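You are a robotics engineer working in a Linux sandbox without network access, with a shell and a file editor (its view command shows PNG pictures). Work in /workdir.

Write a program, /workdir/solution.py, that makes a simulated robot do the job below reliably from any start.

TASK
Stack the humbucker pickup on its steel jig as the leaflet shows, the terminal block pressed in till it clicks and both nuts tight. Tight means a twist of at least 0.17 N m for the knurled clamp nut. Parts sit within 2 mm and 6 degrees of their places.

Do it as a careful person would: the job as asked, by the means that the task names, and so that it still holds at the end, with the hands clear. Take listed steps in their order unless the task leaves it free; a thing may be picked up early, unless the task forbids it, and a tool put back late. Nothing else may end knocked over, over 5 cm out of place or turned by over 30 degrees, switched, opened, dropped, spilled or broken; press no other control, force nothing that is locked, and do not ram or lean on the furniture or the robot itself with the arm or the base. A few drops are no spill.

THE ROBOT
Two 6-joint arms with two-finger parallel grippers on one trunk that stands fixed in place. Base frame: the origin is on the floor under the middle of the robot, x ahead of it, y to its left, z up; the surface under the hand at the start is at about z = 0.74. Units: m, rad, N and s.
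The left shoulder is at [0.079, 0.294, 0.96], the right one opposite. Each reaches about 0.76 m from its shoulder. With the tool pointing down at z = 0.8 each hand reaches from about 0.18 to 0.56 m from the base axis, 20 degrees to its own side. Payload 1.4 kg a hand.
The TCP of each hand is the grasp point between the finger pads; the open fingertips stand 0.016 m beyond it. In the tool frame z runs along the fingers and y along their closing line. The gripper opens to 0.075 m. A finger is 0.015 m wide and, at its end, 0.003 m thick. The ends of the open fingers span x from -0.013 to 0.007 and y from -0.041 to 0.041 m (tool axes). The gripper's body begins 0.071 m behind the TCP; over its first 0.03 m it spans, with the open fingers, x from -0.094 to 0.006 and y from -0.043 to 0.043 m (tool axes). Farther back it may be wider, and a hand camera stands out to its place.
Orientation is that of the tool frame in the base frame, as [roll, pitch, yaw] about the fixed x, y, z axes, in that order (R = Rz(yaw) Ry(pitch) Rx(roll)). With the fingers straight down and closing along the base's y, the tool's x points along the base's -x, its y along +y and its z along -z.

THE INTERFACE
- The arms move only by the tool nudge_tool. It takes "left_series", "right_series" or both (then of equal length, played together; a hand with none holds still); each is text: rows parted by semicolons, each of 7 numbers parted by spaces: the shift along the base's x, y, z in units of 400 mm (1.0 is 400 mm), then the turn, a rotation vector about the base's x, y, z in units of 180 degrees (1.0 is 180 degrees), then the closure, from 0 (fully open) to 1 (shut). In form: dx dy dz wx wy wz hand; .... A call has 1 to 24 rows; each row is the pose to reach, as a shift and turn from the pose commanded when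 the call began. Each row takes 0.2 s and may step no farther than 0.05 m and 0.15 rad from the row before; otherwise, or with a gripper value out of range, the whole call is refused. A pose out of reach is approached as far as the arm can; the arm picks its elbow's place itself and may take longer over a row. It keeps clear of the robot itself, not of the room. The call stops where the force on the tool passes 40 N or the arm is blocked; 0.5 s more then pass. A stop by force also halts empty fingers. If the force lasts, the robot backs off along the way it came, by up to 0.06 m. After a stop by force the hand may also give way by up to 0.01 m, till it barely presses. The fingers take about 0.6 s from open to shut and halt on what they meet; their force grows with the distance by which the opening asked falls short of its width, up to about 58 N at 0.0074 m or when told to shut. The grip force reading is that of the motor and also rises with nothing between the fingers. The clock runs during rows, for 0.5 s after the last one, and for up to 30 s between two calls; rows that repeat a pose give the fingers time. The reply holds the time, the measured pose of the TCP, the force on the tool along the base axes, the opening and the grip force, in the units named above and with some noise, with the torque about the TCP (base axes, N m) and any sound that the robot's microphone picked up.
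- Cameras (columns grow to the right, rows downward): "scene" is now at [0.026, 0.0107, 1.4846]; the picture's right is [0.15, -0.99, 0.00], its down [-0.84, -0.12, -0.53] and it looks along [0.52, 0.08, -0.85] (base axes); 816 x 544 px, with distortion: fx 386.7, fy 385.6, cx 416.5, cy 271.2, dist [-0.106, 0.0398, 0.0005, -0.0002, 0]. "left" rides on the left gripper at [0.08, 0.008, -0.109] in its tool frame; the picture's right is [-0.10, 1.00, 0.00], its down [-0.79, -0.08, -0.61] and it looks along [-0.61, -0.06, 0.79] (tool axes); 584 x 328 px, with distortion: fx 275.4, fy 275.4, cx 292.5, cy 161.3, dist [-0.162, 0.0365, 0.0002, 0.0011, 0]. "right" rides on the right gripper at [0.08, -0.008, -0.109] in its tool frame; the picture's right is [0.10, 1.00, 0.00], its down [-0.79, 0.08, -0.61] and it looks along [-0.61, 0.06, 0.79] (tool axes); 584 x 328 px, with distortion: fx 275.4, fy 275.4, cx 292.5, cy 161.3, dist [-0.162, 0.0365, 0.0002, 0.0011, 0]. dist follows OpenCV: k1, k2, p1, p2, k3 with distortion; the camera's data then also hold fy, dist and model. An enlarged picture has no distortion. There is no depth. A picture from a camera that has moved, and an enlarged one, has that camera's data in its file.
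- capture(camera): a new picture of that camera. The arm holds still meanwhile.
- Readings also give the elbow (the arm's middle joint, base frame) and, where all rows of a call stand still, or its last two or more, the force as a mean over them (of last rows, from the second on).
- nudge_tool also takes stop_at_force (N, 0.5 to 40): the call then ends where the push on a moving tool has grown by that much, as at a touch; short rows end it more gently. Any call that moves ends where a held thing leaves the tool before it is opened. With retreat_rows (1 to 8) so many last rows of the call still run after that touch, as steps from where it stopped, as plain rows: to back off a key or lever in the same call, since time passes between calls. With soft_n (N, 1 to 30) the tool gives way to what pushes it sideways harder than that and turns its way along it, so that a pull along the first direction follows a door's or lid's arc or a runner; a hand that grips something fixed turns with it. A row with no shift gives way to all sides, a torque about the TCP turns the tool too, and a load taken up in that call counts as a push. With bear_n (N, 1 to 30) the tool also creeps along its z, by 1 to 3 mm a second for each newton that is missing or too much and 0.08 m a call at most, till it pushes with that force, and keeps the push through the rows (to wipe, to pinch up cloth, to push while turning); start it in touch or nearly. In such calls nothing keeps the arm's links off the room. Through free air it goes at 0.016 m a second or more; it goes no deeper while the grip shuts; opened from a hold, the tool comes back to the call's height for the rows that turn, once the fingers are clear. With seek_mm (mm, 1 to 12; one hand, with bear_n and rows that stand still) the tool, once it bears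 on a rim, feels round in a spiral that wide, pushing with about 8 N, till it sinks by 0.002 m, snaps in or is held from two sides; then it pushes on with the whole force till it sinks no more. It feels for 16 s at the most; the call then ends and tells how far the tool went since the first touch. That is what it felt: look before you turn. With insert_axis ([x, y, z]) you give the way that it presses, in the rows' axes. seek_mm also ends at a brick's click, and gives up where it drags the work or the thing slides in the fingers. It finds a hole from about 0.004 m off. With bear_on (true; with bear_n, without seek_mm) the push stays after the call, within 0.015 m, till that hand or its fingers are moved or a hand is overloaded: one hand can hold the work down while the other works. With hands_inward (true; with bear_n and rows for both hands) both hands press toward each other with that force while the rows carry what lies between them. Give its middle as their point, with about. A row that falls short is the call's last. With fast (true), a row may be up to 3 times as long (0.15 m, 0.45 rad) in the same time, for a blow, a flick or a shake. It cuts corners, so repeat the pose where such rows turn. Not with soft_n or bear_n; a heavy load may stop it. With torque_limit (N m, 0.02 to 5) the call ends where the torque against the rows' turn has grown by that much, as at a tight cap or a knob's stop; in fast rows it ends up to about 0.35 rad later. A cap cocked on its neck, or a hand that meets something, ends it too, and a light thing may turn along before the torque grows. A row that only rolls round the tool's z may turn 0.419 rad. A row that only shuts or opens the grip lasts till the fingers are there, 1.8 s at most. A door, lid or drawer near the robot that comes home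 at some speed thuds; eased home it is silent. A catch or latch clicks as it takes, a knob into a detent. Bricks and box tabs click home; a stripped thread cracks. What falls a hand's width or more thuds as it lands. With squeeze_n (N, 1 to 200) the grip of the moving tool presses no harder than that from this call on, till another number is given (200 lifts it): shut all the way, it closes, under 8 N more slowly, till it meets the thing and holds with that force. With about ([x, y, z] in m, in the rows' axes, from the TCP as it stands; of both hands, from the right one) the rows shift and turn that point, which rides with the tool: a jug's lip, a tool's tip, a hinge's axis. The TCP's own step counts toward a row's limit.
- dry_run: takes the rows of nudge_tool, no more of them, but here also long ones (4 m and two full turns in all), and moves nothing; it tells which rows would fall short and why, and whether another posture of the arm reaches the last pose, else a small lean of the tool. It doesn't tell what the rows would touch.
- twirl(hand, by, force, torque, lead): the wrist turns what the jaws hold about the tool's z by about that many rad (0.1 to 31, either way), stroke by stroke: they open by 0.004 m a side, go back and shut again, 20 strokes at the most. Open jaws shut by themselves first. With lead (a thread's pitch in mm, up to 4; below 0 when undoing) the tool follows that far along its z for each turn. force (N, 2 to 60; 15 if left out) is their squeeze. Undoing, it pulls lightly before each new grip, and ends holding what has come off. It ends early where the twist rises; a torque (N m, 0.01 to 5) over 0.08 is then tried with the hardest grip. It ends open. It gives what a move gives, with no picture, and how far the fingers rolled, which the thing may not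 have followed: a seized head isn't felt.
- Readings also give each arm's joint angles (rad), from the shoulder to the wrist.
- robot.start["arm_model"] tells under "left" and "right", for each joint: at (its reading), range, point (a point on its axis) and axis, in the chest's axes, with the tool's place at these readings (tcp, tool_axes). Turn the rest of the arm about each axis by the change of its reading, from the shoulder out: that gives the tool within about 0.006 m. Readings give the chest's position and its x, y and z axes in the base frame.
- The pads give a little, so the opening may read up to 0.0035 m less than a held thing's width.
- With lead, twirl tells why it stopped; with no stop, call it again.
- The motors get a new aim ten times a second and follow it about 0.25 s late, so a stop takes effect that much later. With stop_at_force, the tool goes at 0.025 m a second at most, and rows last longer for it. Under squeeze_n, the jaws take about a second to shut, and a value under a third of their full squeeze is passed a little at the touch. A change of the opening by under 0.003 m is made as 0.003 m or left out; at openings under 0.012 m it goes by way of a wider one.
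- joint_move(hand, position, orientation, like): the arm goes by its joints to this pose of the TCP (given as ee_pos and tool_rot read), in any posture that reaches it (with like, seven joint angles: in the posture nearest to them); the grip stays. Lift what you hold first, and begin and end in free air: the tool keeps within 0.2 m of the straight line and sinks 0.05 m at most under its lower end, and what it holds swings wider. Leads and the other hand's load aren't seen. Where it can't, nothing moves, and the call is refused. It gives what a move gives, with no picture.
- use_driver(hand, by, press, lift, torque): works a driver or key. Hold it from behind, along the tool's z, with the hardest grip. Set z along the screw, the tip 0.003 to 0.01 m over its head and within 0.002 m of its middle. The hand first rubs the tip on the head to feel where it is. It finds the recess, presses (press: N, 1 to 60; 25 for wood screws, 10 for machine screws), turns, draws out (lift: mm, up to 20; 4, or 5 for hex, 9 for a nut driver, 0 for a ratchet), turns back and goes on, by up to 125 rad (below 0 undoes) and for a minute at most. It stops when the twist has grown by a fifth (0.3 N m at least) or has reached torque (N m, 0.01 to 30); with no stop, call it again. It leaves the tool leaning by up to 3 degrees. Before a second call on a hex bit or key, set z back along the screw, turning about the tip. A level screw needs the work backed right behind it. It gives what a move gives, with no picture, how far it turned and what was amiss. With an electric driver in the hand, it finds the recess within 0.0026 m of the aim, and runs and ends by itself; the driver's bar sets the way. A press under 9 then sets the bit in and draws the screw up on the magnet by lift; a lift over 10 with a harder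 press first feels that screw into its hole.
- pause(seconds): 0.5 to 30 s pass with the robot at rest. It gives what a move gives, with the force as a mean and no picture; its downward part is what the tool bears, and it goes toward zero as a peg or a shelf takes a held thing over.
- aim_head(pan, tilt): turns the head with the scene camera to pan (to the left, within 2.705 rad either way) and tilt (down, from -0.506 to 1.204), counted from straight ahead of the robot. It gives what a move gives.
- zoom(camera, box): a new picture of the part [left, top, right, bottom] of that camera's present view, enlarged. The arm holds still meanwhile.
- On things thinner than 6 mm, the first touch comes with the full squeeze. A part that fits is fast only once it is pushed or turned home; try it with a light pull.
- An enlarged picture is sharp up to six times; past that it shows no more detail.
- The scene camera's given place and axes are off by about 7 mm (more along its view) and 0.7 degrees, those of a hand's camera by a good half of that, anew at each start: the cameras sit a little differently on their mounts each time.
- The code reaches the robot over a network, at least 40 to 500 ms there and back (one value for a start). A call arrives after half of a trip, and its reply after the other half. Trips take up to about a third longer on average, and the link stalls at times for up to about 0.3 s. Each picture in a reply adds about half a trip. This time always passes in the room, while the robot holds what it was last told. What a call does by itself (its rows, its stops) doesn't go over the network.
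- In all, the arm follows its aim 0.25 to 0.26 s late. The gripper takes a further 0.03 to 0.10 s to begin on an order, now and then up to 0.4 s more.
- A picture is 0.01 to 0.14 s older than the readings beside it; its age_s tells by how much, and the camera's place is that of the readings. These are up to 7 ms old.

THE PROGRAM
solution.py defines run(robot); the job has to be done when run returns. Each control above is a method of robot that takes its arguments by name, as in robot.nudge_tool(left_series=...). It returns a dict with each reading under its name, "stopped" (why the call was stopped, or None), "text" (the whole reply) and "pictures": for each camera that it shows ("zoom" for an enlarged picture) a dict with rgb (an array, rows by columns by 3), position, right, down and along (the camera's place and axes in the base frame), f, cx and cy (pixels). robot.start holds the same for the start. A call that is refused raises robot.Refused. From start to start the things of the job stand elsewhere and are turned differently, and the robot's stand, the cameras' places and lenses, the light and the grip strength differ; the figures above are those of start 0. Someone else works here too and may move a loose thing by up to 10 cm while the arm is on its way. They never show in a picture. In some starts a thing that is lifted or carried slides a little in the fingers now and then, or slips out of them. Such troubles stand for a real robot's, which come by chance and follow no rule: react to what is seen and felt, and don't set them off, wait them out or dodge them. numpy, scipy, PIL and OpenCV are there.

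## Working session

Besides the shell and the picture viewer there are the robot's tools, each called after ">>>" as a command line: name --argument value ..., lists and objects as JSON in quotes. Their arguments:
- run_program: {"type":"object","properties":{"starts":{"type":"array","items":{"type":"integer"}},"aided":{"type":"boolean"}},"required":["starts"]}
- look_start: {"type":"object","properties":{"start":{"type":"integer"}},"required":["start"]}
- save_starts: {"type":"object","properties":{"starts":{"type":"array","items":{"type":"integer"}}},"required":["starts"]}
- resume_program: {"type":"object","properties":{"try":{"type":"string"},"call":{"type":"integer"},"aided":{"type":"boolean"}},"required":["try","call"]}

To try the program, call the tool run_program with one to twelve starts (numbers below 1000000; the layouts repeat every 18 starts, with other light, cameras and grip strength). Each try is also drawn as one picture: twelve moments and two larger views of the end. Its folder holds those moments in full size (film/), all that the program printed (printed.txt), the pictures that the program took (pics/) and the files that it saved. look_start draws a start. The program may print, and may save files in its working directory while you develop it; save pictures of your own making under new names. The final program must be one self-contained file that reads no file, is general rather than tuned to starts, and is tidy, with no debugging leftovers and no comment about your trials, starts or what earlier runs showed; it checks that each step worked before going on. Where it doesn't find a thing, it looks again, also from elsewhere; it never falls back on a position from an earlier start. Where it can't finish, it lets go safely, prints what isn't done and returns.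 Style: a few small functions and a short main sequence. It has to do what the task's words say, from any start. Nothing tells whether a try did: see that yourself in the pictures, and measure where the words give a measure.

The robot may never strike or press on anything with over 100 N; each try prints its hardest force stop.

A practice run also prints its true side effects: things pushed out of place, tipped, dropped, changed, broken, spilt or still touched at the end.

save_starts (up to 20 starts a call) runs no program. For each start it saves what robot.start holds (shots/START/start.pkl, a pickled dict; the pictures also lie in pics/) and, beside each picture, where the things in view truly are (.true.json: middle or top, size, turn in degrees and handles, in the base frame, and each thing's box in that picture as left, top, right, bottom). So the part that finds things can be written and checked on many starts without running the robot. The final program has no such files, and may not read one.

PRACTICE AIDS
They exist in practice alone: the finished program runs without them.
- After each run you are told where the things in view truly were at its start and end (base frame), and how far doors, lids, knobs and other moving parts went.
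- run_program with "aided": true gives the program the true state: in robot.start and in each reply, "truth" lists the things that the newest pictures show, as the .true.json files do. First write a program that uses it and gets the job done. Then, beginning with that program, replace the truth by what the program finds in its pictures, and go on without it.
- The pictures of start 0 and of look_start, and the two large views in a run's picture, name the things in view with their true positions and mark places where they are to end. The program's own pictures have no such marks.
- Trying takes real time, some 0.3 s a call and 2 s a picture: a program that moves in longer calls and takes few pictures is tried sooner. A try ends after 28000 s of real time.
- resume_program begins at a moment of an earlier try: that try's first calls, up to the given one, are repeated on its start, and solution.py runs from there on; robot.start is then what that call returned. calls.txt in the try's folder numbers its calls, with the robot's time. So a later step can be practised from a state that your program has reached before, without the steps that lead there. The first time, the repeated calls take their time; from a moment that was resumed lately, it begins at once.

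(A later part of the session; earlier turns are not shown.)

View /tmp/a.png

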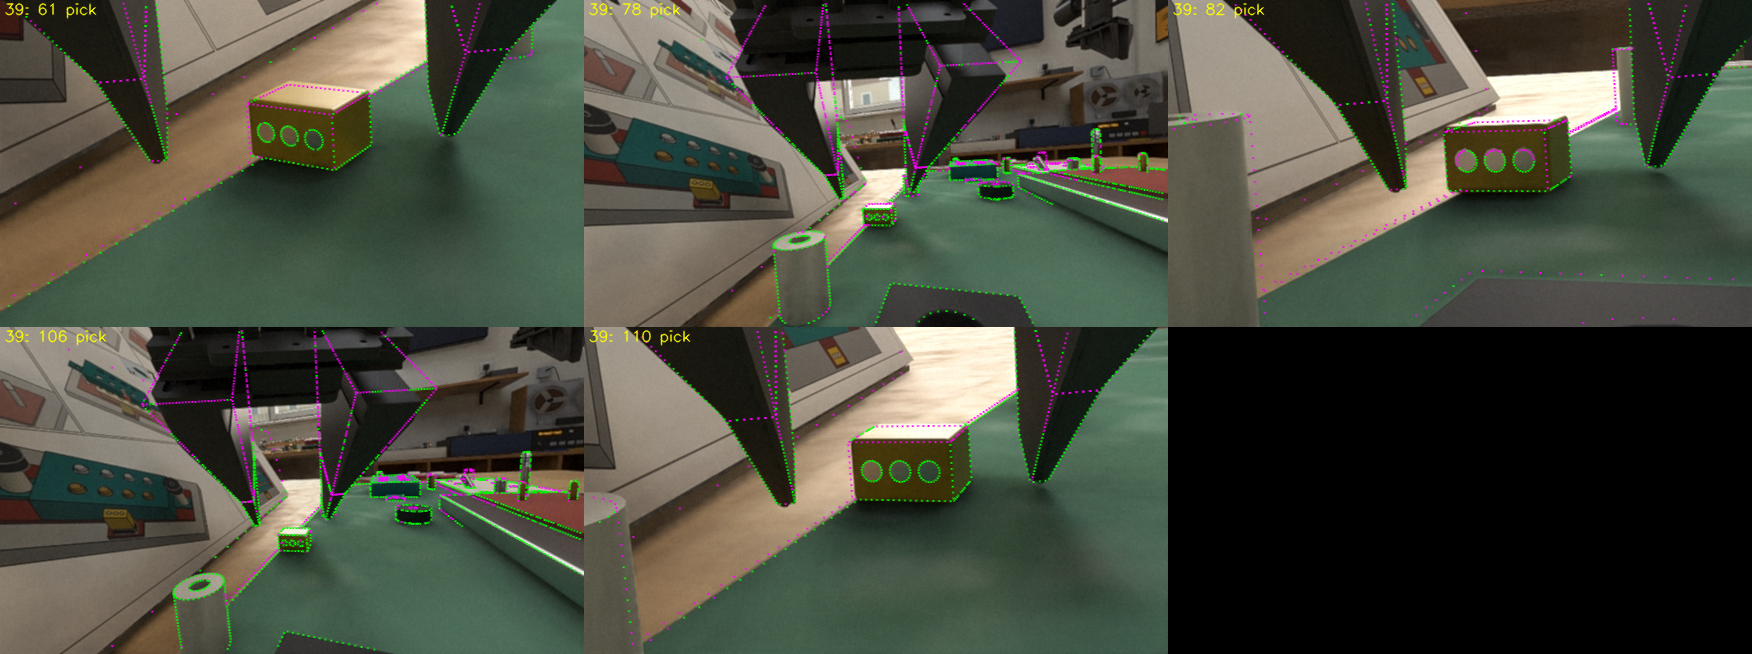

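```bash
cd /workdir; tail -18 runs/025_start26/calls.txt | cut -c1-60 | tr '\n' ';'; ls runs/025_start26; ls runs/025_start26/pics | tail -4; free -m | head -2; awk '$1>=60 && $1<=125' runs/025_start26/said.txt | grep -v "survey\|checkpoint\|  close" | cut -c1-150 | head -60; cd dev; export OMP_NUM_THREADS=1; python show.py 025_start26 78-100
```

```text
153 366.8 s nudge_tool;154 366.9 s zoom;155 372.7 s nudge_tool;156 378.3 s nudge_tool;157 381.5 s nudge_tool;158 385.1 s nudge_tool;159 387.0 s nudge_tool;160 388.0 s nudge_tool;161 390.3 s nudge_tool;162 395.7 s nudge_tool;163 398.1 s nudge_tool;164 398.2 s zoom;165 398.4 s zoom;166 398.6 s zoom;167 398.8 s zoom;168 398.9 s zoom;169 399.1 s zoom;170 399.3 s zoom;calls.txt
film
film.png
log.pkl
pics
printed.txt
said.txt
solution.py
201_zoom.json
201_zoom.png
202_zoom.json
202_zoom.png
               total        used        free      shared  buff/cache   available
Mem:            3984         375        3183          13         653        3609
61  touched -0.0
63  pick 0.00 0.90 tint 0.98  part [0.0 0.0 0.0][-0.0 -0.0 -0.2] err [-17.2 16.8 -7.0][-0.6 5.1 1.6] miss [-0.2 -1.0 0.6][-0.2 0.1 0.1]
68   hold 0.61 [-0.1 -0.1 -0.1][1.3 0.0 -0.0] tries (0.0, 0, 1)
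70  rest err [-18.1 11.9 -0.2][0.1 4.2 1.5] miss [-0.2 0.7 2.5][0.2 0.1 0.3]
72 2 block  at [287.0 219.8 745.0] left cost 21 tilt -35 skew 0 rest False
76  pick 0.81 0.94 tint 0.88  part [-0.0 -0.0 -0.0][-0.0 0.0 -0.0] err [-10.2 6.1 7.2][-3.0 2.9 1.6] miss [5.0 5.4 19.2][-1.6 -0.1 1.7]
78  touched -1.2
80  pick 0.00 0.84 tint 0.88  part [-0.0 -0.0 0.0][-0.0 -0.0 1.2] err [-10.9 5.1 6.2][-3.0 2.9 1.6] miss [1.8 -1.3 0.6][-0.6 0.2 -0.9]
86  wide 0.74 0.79 stack [0.1 -0.1 0.0][-0.0 0.2 -0.5] err [-11.4 14.5 -3.7][-0.3 4.2 1.2] miss [1.9 2.8 18.1][-0.1 0.3 -0.0]
86   hold 0.94 [-0.0 -0.2 -0.3][1.7 -0.3 0.1] tries (0.0, 0, 1)
88  hover miss [-1.4 1.1 2.4][0.6 0.6 -0.1]
90  hover miss [-0.6 -0.1 4.3][0.0 -0.3 -0.1]
93  stir 3 miss [-1.0 1.0 -0.5][0.7 0.7 -0.3]
95  stir 4 miss [1.4 -0.3 -0.3][-0.0 0.1 -0.2]
97  stir 5.5 miss [-1.1 0.2 -0.7][0.6 0.9 -0.3]
99  hover miss [-2.0 0.5 3.4][0.0 -0.2 -0.2]
101  hover miss [1.6 -0.8 5.5][-0.1 -0.5 -0.3]
104  stir 3 miss [-0.8 1.7 -0.5][0.6 0.7 -0.1]
106  stir 4 miss [0.7 -0.9 -0.5][0.3 0.9 -0.3]
108  stir 5.5 miss [-0.5 0.4 -0.6][0.2 0.8 -0.4]
110  hover miss [-2.5 0.3 2.8][-0.0 0.0 -0.3]
112  hover miss [-0.6 1.1 6.2][-0.1 -0.6 -0.1]
115  stir 3 miss [-2.0 1.6 -0.4][0.8 1.4 -0.1]
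117  stir 4 miss [2.6 -2.4 -0.4][-0.5 0.2 -0.2]
119  stir 5.5 miss [-1.1 2.3 -0.5][0.2 0.6 0.1]
121  hover miss [-2.0 0.8 4.4][-0.1 -0.6 -0.1]
124  stir 3 miss [-1.8 1.4 -0.5][0.5 1.3 -0.1]
8
```

View /tmp/a.png

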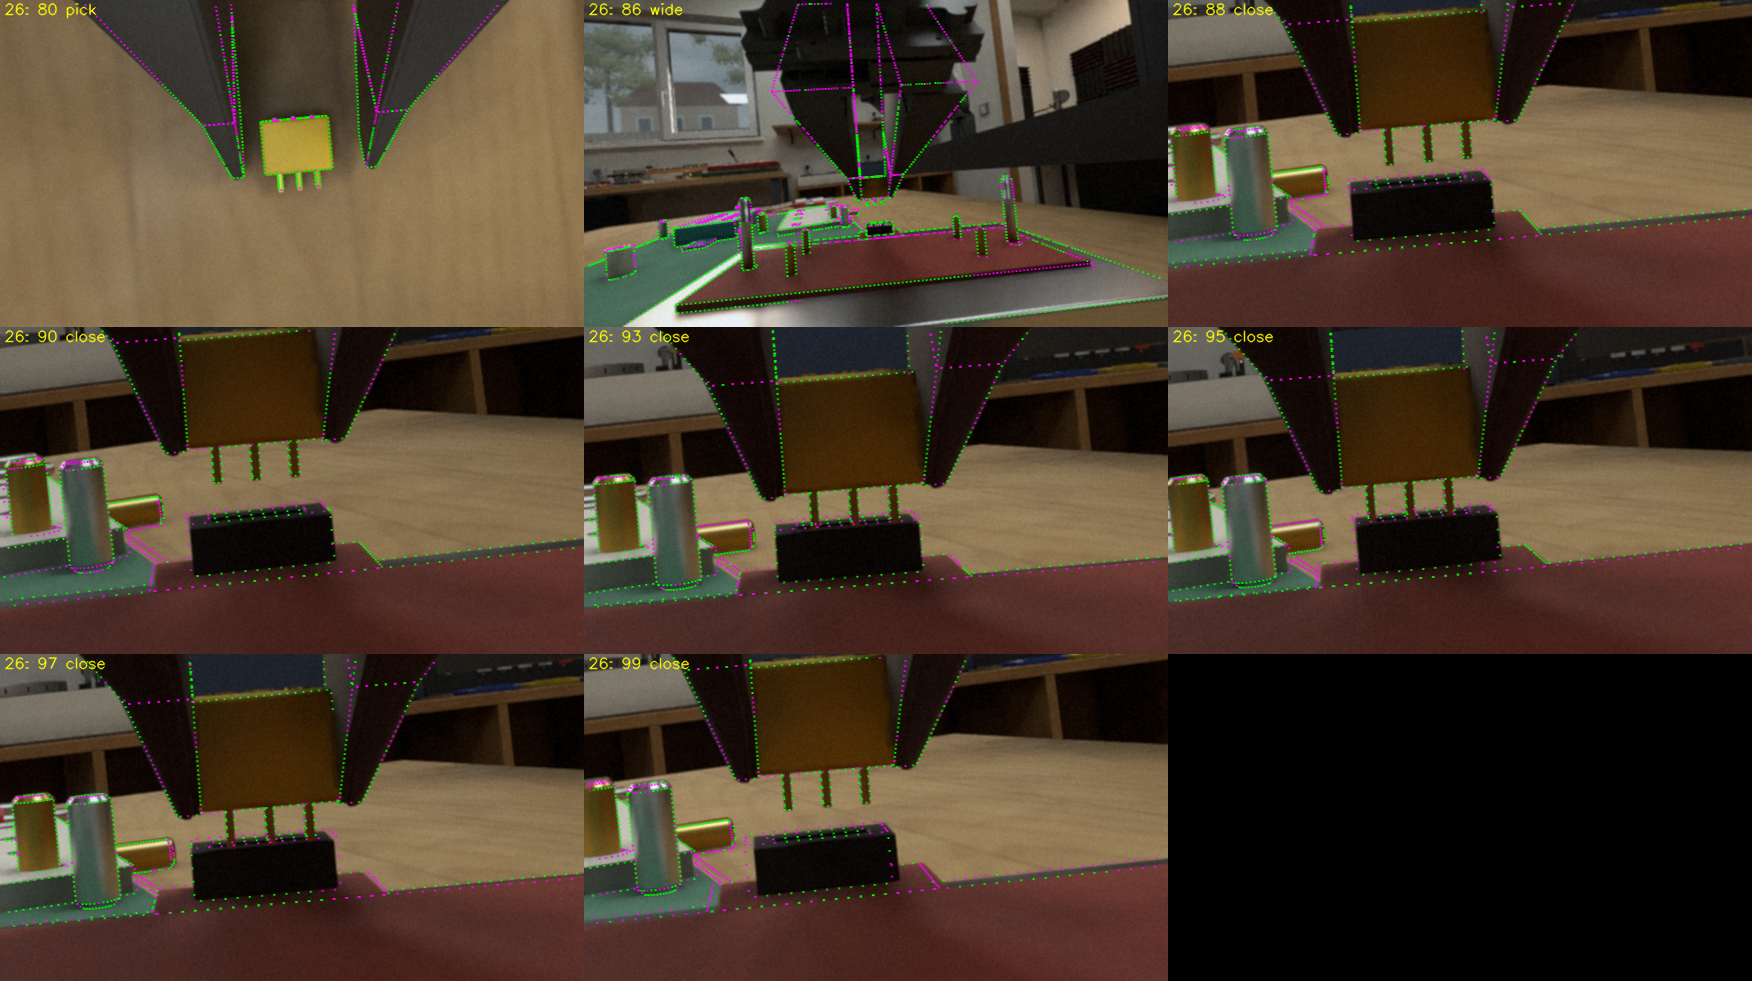

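```bash
cd /workdir; ls; ls dev; wc -l dev/p*.py dev/dbg.py
```

```text
dev
pics
runs
shots
solution.py
start0
build.py
bundle.py
calls.py
close.pkl
d007.pkl
dbg.py
ed.py
exp_base.py
lib.py
m20.py
meas.py
meas10.py
meas2.py
meas3.py
meas4.py
meas5.py
meas6.py
meas7.py
meas8.py
meas9.py
old6
old7
old8
p1_geom.py
p2_parts.py
p3_vision.py
p4_arm.py
p5_plan.py
p6_find.py
p7_hand.py
p8_nut.py
p9_job.py
show.py
smoke.py
t_bias.py
t_blk.py
t_body.py
t_cal.py
t_cnt.py
t_ex.py
t_find.py
t_h.py
t_k.py
t_m.py
t_n.py
t_plan.py
t_rest.py
t_tilt.py
t_touch.py
t_w.py
util.py
w0.pkl
w0b.pkl
w0c.pkl
worlds
x1.py
x2.py
x3.py
x4.py
x5.py
  149 dev/p1_geom.py
   56 dev/p2_parts.py
  151 dev/p3_vision.py
  254 dev/p4_arm.py
  171 dev/p5_plan.py
  307 dev/p6_find.py
  351 dev/p7_hand.py
   78 dev/p8_nut.py
  246 dev/p9_job.py
   36 dev/dbg.py
 1799 total
```

```bash
cd /workdir/dev; cat p1_geom.py p2_parts.py p3_vision.py
```

```text
"""Stacks the humbucker pickup on its jig. Lengths are in mm, angles in rad, poses are 4 x 4 matrices."""
from collections import Counter

import cv2
import numpy as np
from scipy.spatial import ConvexHull
from scipy.spatial.transform import Rotation

DEG = np.pi / 180
X, Y, Z = np.eye(3)


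class Trouble(Exception):
    """A step went wrong."""


# ---------------------------------------------------------------- geometry

def pose(at=(0, 0, 0), turn=(0, 0, 0)):
    """The pose at a point, turned by a rotation vector."""
    T = np.eye(4)
    T[:3, :3] = cv2.Rodrigues(np.array(turn, float))[0]
    T[:3, 3] = at
    return T


def frame(at, x, y, z):
    T = np.eye(4)
    T[:3] = np.column_stack([x, y, z, at])
    return T


def inv(T):
    return np.linalg.inv(T)


def apply(T, points):
    return np.asarray(points, float) @ T[:3, :3].T + T[:3, 3]


def turn_of(T):
    return Rotation.from_matrix(T[:3, :3]).as_rotvec()


def about(point, turn):
    return pose(point, turn) @ pose(-np.asarray(point, float))


def norm(v):
    return np.linalg.norm(v, axis=-1)


def unit(v):
    return v / np.maximum(norm(v), 1e-9)[..., None]


def ring(r, z, x=0, y=0, n=32):
    a = np.arange(n) * 2 * np.pi / n
    return np.column_stack([x + r * np.cos(a), y + r * np.sin(a), np.full(n, z)])


def around(point, reach):
    return point + reach * np.array([[i, j, 0] for i in (-1, 1) for j in (-1, 1)])


def rod(r, z0, z1, x=0, y=0, n=32):
    return np.vstack([ring(r, z0, x, y, n), ring(r, z1, x, y, n)])


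def slab(length, width, z0, z1, x=0, y=0, corner=0):
    return np.vstack([rod(corner, z0, z1, x + i * (length / 2 - corner), y + j * (width / 2 - corner), 16 if corner else 1)
                      for i in (-1, 1) for j in (-1, 1)])


def hole(r, z, x=0, y=0, facing=1):
    """A rim on a face that looks up (or down), as its corners and the face's normal."""
    return ring(r, z, x, y, 24), facing * Z


class Shape:
    """Convex solids and rims, with points along all their edges."""

    def __init__(self, solids, rims=(), step=1.5):
        self.solids, self.rims, self.planes, edges = solids, rims, [], []
        for corners in solids:
            hull = ConvexHull(corners)
            self.planes.append(np.unique(hull.equations.round(5), axis=0))
            normals = hull.equations[:, :3]
            for i, others in enumerate(hull.neighbors):
                for k, j in enumerate(others):
                    if i < j and normals[i] @ normals[j] < 0.9999:
                        edges.append((*corners[np.delete(hull.simplices[i], k)], normals[i], normals[j]))
        for corners, normal in rims:
            edges += [(a, b, normal, normal) for a, b in zip(corners, np.roll(corners, 1, 0))]
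        rows = []
        for a, b, n1, n2 in edges:
            n = max(1, round(norm(b - a) / step))
            rows += [(a + (b - a) * (i + 0.5) / n, unit(b - a), n1, n2, [norm(b - a) / n] * 3) for i in range(n)]
        self.points, self.tangents, self.n1, self.n2, lengths = np.array(rows).transpose(1, 0, 2)
        self.lengths = lengths[:, 0]
        bend = (self.n1 * self.n2).sum(1)
        self.smooth = (bend > 0.85) & (bend < 0.9999)
        self.corners = np.vstack(solids)
        self.middle = (self.corners.min(0) + self.corners.max(0)) / 2
        self.radius = norm(self.corners - self.middle).max()

    def facing(self, eye):
        """Which edge points face an eye: creases, rims and the outline of round sides."""
        a, b = (((eye - self.points) * n).sum(1) > 0 for n in (self.n1, self.n2))
        return (a | b) & ~(self.smooth & a & b)

    def hides(self, points, eye, margin=-0.2):
        """Which points lie behind the solids, these being grown by the margin."""
        rays = eye - points
        t = np.clip(((self.middle - points) * rays).sum(1) / (rays * rays).sum(1), 0, 1)
        near = np.flatnonzero(norm(points + t[:, None] * rays - self.middle) < self.radius + 3)
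        hidden = np.zeros(len(points), bool)
        for planes in self.planes if len(near) else ():
            height = points[near] @ planes[:, :3].T + planes[:, 3] - margin
            rate = rays[near] @ planes[:, :3].T + 1e-9
            enter = np.where(rate < 0, -height / rate, 0).max(1).clip(0)
            leave = np.where(rate > 0, -height / rate, 1).min(1)
            hidden[near] |= leave > enter
        return hidden

    def distance(self, points):
        """How far points lie outside the solids, at least."""
        return np.min([(points @ p[:, :3].T + p[:, 3]).max(-1) for p in self.planes], axis=0)


class Body:
    def __init__(self, kind, T, shape=None, colour=""):
        self.kind, self.T, self.shape, self.colour, self.score = kind, T, shape or SHAPES[kind], colour, 1

    @property
    def corners(self):
        return apply(self.T, self.shape.corners)

    @property
    def middle(self):
        return apply(self.T, self.shape.middle)

    @property
    def top(self):
        return np.r_[self.middle[:2], self.corners[:, 2].max()]

    def at(self, T):
        return Body(self.kind, T, self.shape, self.colour)


# ---------------------------------------------------------------- the things of the job

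TWO, FOUR = (-1, 1), (-1.5, -0.5, 0.5, 1.5)
FLAT, TIPPED, SIDE, END = (0, 0, 0), (42, 0, 0), (90, 0, 0), (0, 90, 0)     # how a thing may lie, as turns in degrees
TABLE, MAT = 740.0, 751.0
POST, PIN, ROW, PITCH, SOCKET = 66, 42, 13, 19, -40.4    # where the posts, pins, coils, poles and the socket are


def chamfered(r, z0, z1, x=0, y=0, edge=1.0, n=32):
    return np.vstack([ring(r - edge, z0, x, y, n), rod(r, z0 + edge, z1 - edge, x, y, n), ring(r - edge, z1, x, y, n)])


def through(r, z0, z1, x=0, y=0):
    return [hole(r, z1, x, y), hole(r, z0, x, y, -1)]


def finger(side):
    levels = [[(x, side * y, z) for x in (far, near) for y in (0, thick)]
              for z, far, near, thick in ((16, -5, 5.5, 2.2), (15, -5.5, 6, 2.9), (-10, -28, 6, 7.15), (-66, -78, 6, 28))]
    return Shape([np.vstack(levels[:3]), np.vstack(levels[2:])], step=1)


SHAPES = {
    "board": Shape([slab(637.4, 248.8, -11, -1), slab(631.4, 242.8, -1, 0)], step=3),
    "mat": Shape([slab(631.4, 242.8, -0.1, 0)], step=3),
    "tray": Shape([slab(162, 81, 0, 6)], [hole(5.5, 6, i * 42, j * 22.5) for i in FOUR for j in TWO]),
    "holder": Shape([slab(30, 30, 0, 8)], [hole(7, 8)]),
    "riser": Shape([slab(8, 50, 0, 9, i * 35) for i in TWO]),
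    "jig": Shape([slab(179.2, 99.6, 0, 13.6)] + [np.vstack([rod(2.5, 13, 48, i * POST, n=16), ring(1.4, 50, i * POST, n=16)]) for i in TWO]),
    "plate": Shape([slab(154, 58, 0, 2.8), slab(28, 19, 0, 2.8, 0, -38.5), slab(18, 10, 2.8, 9.2, 0, SOCKET)]
                   + [np.vstack([rod(1.75, 2, 14.4, i * PIN, j * ROW, 16), ring(0.8, 16, i * PIN, j * ROW, 16)]) for i in TWO for j in TWO],
                   [hole(3.25, 2.8, i * POST) for i in TWO] + [(slab(12.4, 3.8, 9.2, 9.2, 0, SOCKET)[[0, 2, 6, 4]], Z)]),
    "block": Shape([slab(17.7, 9.9, 0, 13.8)] + [slab(1.1, 2.3, -4.8, 0, i * 5) for i in (-1, 0, 1)],
                   [hole(1.8, 13.8, i * 5) for i in (-1, 0, 1)], step=1),
    "coil": Shape([slab(96, 24, z, z + 1.5, corner=5.5) for z in (0, 14.5)] + [slab(93, 21, 1.5, 14.5, corner=4.5)],
                  sum([through(5.1, 0, 16, i * PITCH) for i in FOUR] + [through(2.35, 0, 16, i * PIN) for i in TWO], [])),
    "pole": Shape([chamfered(4.7, 0, 23, edge=1.2)], step=1),
    "cover": Shape([slab(104, 58, 0, 19.6), slab(152, 20, 0, 2.8)],
                   [hole(5.8, 19.6, i * PITCH, j * ROW) for i in FOUR for j in TWO] + [hole(3.35, 2.8, i * POST) for i in TWO]),
    "sleeve": Shape([rod(7, 0, 20)], through(2.9, 0, 20), step=1),
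    "nut": Shape([rod(12.4, 2.3, 11.7), rod(5, 0, 2.3)], through(2.75, 0, 11.7)),
}
FINGERS = {side: finger(side) for side in TWO}


def fingers(T, opening):
    return [Body("finger", T @ pose([0, side * opening / 2, 0]), FINGERS[side]) for side in TWO]


# The leaflet's steps: kind, colour, the step whose part guides this one (0: the jig), and the place in that part's axes.
STEPS = [("jig", "", 0, (0, 0, 0)), ("plate", "", 0, (0, 0, 14)), ("block", "", 1, (0, SOCKET, 9.2)),
         ("coil", "cream", 1, (0, -ROW, 3)), ("coil", "black", 1, (0, ROW, 3)),
         *[("pole", metal, coil, (i * PITCH, 0, 0)) for metal, coil in (("brass", 3), ("steel", 4)) for i in FOUR],
         ("cover", "", 0, (0, 0, 17)),
         *[(kind, "", 0, (i * POST, 0, z)) for kind, z in (("sleeve", 20), ("nut", 45)) for i in TWO]]

# ---------------------------------------------------------------- fitting shapes to pictures

class View:
    """An enlarged picture, its camera's pose and its colour gradients."""

    def __init__(self, picture, T, white=215):
        self.T, self.rgb, self.f, self.white = T, picture["rgb"], picture["f"], white
        self.centre = np.array([picture["cx"], picture["cy"]])
        self.size = np.array(self.rgb.shape[1::-1])
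        self.tone = cv2.GaussianBlur(np.log(self.rgb.astype(np.float32) + 25), (0, 0), 1.0)
        self.gx = cv2.Sobel(self.tone, -1, 1, 0, scale=1 / 8)
        self.gy = cv2.Sobel(self.tone, -1, 0, 1, scale=1 / 8)
        self.grain = max(0.002, float(np.percentile(norm(self.gx[::4, ::4]), 35)))

    @property
    def eye(self):
        return self.T[:3, 3]

    @property
    def projection(self):
        return np.array([[self.f, 0, self.centre[0]], [0, self.f, self.centre[1]], [0, 0, 1]]) @ self.T[:3, :3].T

    def project(self, points):
        c = (points - self.eye) @ self.T[:3, :3]
        return c[..., :2] / np.maximum(c[..., 2:], 1) * self.f + self.centre

    def ray(self, pixels):
        flat = (np.asarray(pixels) - self.centre) / self.f
        return np.concatenate([flat, np.ones_like(flat[..., :1])], -1) @ self.T[:3, :3].T

    def on_level(self, pixels, z):
        ray = self.ray(pixels)
        return self.eye + ray * ((z - self.eye[2]) / ray[..., 2:])

    def shows(self, pixels, border=3):
        return ((pixels > border) & (pixels < self.size - 1 - border)).all(-1)

    def sample(self, image, pixels):
        flat = pixels.astype(np.float32).reshape(len(pixels), -1, 2)
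        return cv2.remap(image, flat, None, cv2.INTER_LINEAR).reshape(*pixels.shape[:-1], -1)

    def contrast(self, pixels, normals):
        """How strongly an edge with these normals shows at these pixels."""
        gx, gy = self.sample(self.gx, pixels), self.sample(self.gy, pixels)
        nx, ny = normals[..., :1], normals[..., 1:]
        return (norm(gx * nx + gy * ny) - 0.8 * norm(gx * ny - gy * nx)).clip(0)

    def belief(self, contrast, faint=0.008):
        return contrast ** 2 / (contrast ** 2 + (3 * self.grain) ** 2 + faint ** 2)


def camera_pose(picture):
    T = frame(1000 * np.array(picture["position"]), picture["right"], picture["down"], picture["along"])
    return pose(T[:3, 3], turn_of(T))


def outline(view, bodies, others=(), most=700):
    """The bodies' edge points that the view should show, with their pixels and normals in the picture."""
    points, tangents, lengths = [], [], []
    for body in bodies:
        seen = body.shape.facing(apply(inv(body.T), view.eye))
        points.append(apply(body.T, body.shape.points[seen]))
        tangents.append(body.shape.tangents[seen] @ body.T[:3, :3].T)
        lengths.append(body.shape.lengths[seen])
    points, tangents, lengths = np.vstack(points), np.vstack(tangents), np.concatenate(lengths)
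    pixels = view.project(points)
    along = view.project(points + tangents) - pixels
    spans = np.cumsum(norm(along) * lengths * view.shows(pixels))
    keep = np.flatnonzero(np.diff(spans // max(2.5, spans[-1] / most), prepend=0))
    keep = keep[in_sight(view, points[keep], [*bodies, *others], bodies)]
    return points[keep], pixels[keep], unit(along[keep])[:, ::-1] * [1, -1]


def in_sight(view, points, bodies, exact=()):
    """The indices of the points that none of the bodies hides."""
    keep = np.arange(len(points))
    for body in bodies:
        to_body = inv(body.T)
        margin = 0.4 if body.kind == "finger" and body not in exact else -0.2
        keep = keep[~body.shape.hides(apply(to_body, points[keep]), apply(to_body, view.eye), margin)]
    return keep


def support(view, pixels, normals, faint=0.008):
    """For each edge point, how well the picture bears it out, from 0 to 1."""
    if not len(pixels):
        return np.zeros(0)
    line = pixels[:, None] + np.arange(-3, 4)[:, None] * normals[:, None]
    contrast = view.contrast(line, normals[:, None])
    top = contrast[:, 2:5].max(1)
    return view.belief(top, faint) * (top >= 0.9 * contrast.max(1))


def best_shift(view, pixels, normals, reach):
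    """The shift in the picture, within the reach, that lays the edge points best on edges."""
    few = slice(None, None, max(1, len(pixels) // 160))
    shift = np.zeros(2)
    for span, step in ((reach, max(2, reach / 14)), (max(2, reach / 14), max(1, reach / 42))):
        side = np.arange(-span, span + 0.01, step)
        shifts = shift + np.stack(np.meshgrid(side, side), -1).reshape(-1, 2)
        score = view.belief(view.contrast(pixels[few, None] + shifts, normals[few, None])).mean(0)
        shift = shifts[np.argmax(score * (1 - 0.12 * (norm(shifts) / reach) ** 2))]
    return shift


def edge_offsets(view, pixels, normals, reach):
    """Along each normal, the edges that the picture has: their offsets and how much each is to be believed."""
    steps = np.arange(-reach - 1, reach + 2.0)
    c = view.contrast(pixels[:, None] + steps[:, None] * normals[:, None], normals[:, None])
    a, b, c = c[:, :-2], c[:, 1:-1], c[:, 2:]
    offsets = steps[1:-1] + np.clip(0.5 * (a - c) / (a - 2 * b + c - 1e-9), -0.5, 0.5)
    return offsets, ((b > a) & (b >= c)) * view.belief(b) * (b / (b.max(1, keepdims=True) + 1e-9)) ** 0.5


def fit(views, bodies, others, pivot, spread, search=0, reaches=(9, 5, 3)):
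    """Moves the bodies as one till their edges meet those in the views.

    The spread tells how far they may be off along and about the pivot's axes, the search how many mm sideways
    they are first looked for. Returns the motion and the share of the edges that were found."""
    spin = np.r_[0, 0, 0, bodies[0].T[:3, 2] @ pivot[:3, :3]] * (len(bodies) == 1 and bodies[0].kind in ("pole", "sleeve", "nut"))
    prior, change, share = np.diag(np.array(spread, float) ** -2) + 1e6 * np.outer(spin, spin), np.zeros(6), 0.0
    for turn, reach in enumerate(reaches):
        moved = pivot @ pose(change[:3], change[3:])
        now = [b.at(moved @ inv(pivot) @ b.T) for b in bodies]
        rows = []
        for view in views:
            points, pixels, normals = outline(view, now, others)
            if len(points) < 8:
                continue
            nudges = [moved @ pose(d[:3], d[3:]) @ inv(moved) for d in np.eye(6) * 1e-3]
            slopes = np.stack([((view.project(apply(n, points)) - pixels) * normals).sum(1) for n in nudges], 1) * 1e3
            shift = np.zeros(2)
            if search and turn == 0:
                shift = best_shift(view, pixels, normals, search * view.f / np.median(norm(points - view.eye)))
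            offsets, beliefs = edge_offsets(view, pixels + shift, normals, reach)
            rows.append((slopes, offsets + (normals @ shift)[:, None], beliefs, normals @ shift))
        if not rows:
            return np.eye(4), 0.0
        slopes, offsets, beliefs, guess = (np.concatenate(part) for part in zip(*rows))
        index = np.arange(len(slopes))
        for width in np.geomspace(0.7 * reach, 0.3 * reach, 4):
            weights = beliefs * np.exp(-0.5 * ((offsets - guess[:, None]) / width) ** 2)
            pick = weights.argmax(1)
            weighted = slopes.T * weights[index, pick] / (width ** 2 * max(1, len(slopes) / 150))
            step = np.linalg.solve(weighted @ slopes + prior, weighted @ offsets[index, pick] - prior @ change)
            guess = slopes @ step
        change += step
        share = float(((beliefs > 0.3) & (np.abs(offsets - guess[:, None]) < 1.5)).any(1).mean())
    return pivot @ pose(change[:3], change[3:]) @ inv(pivot), share
```

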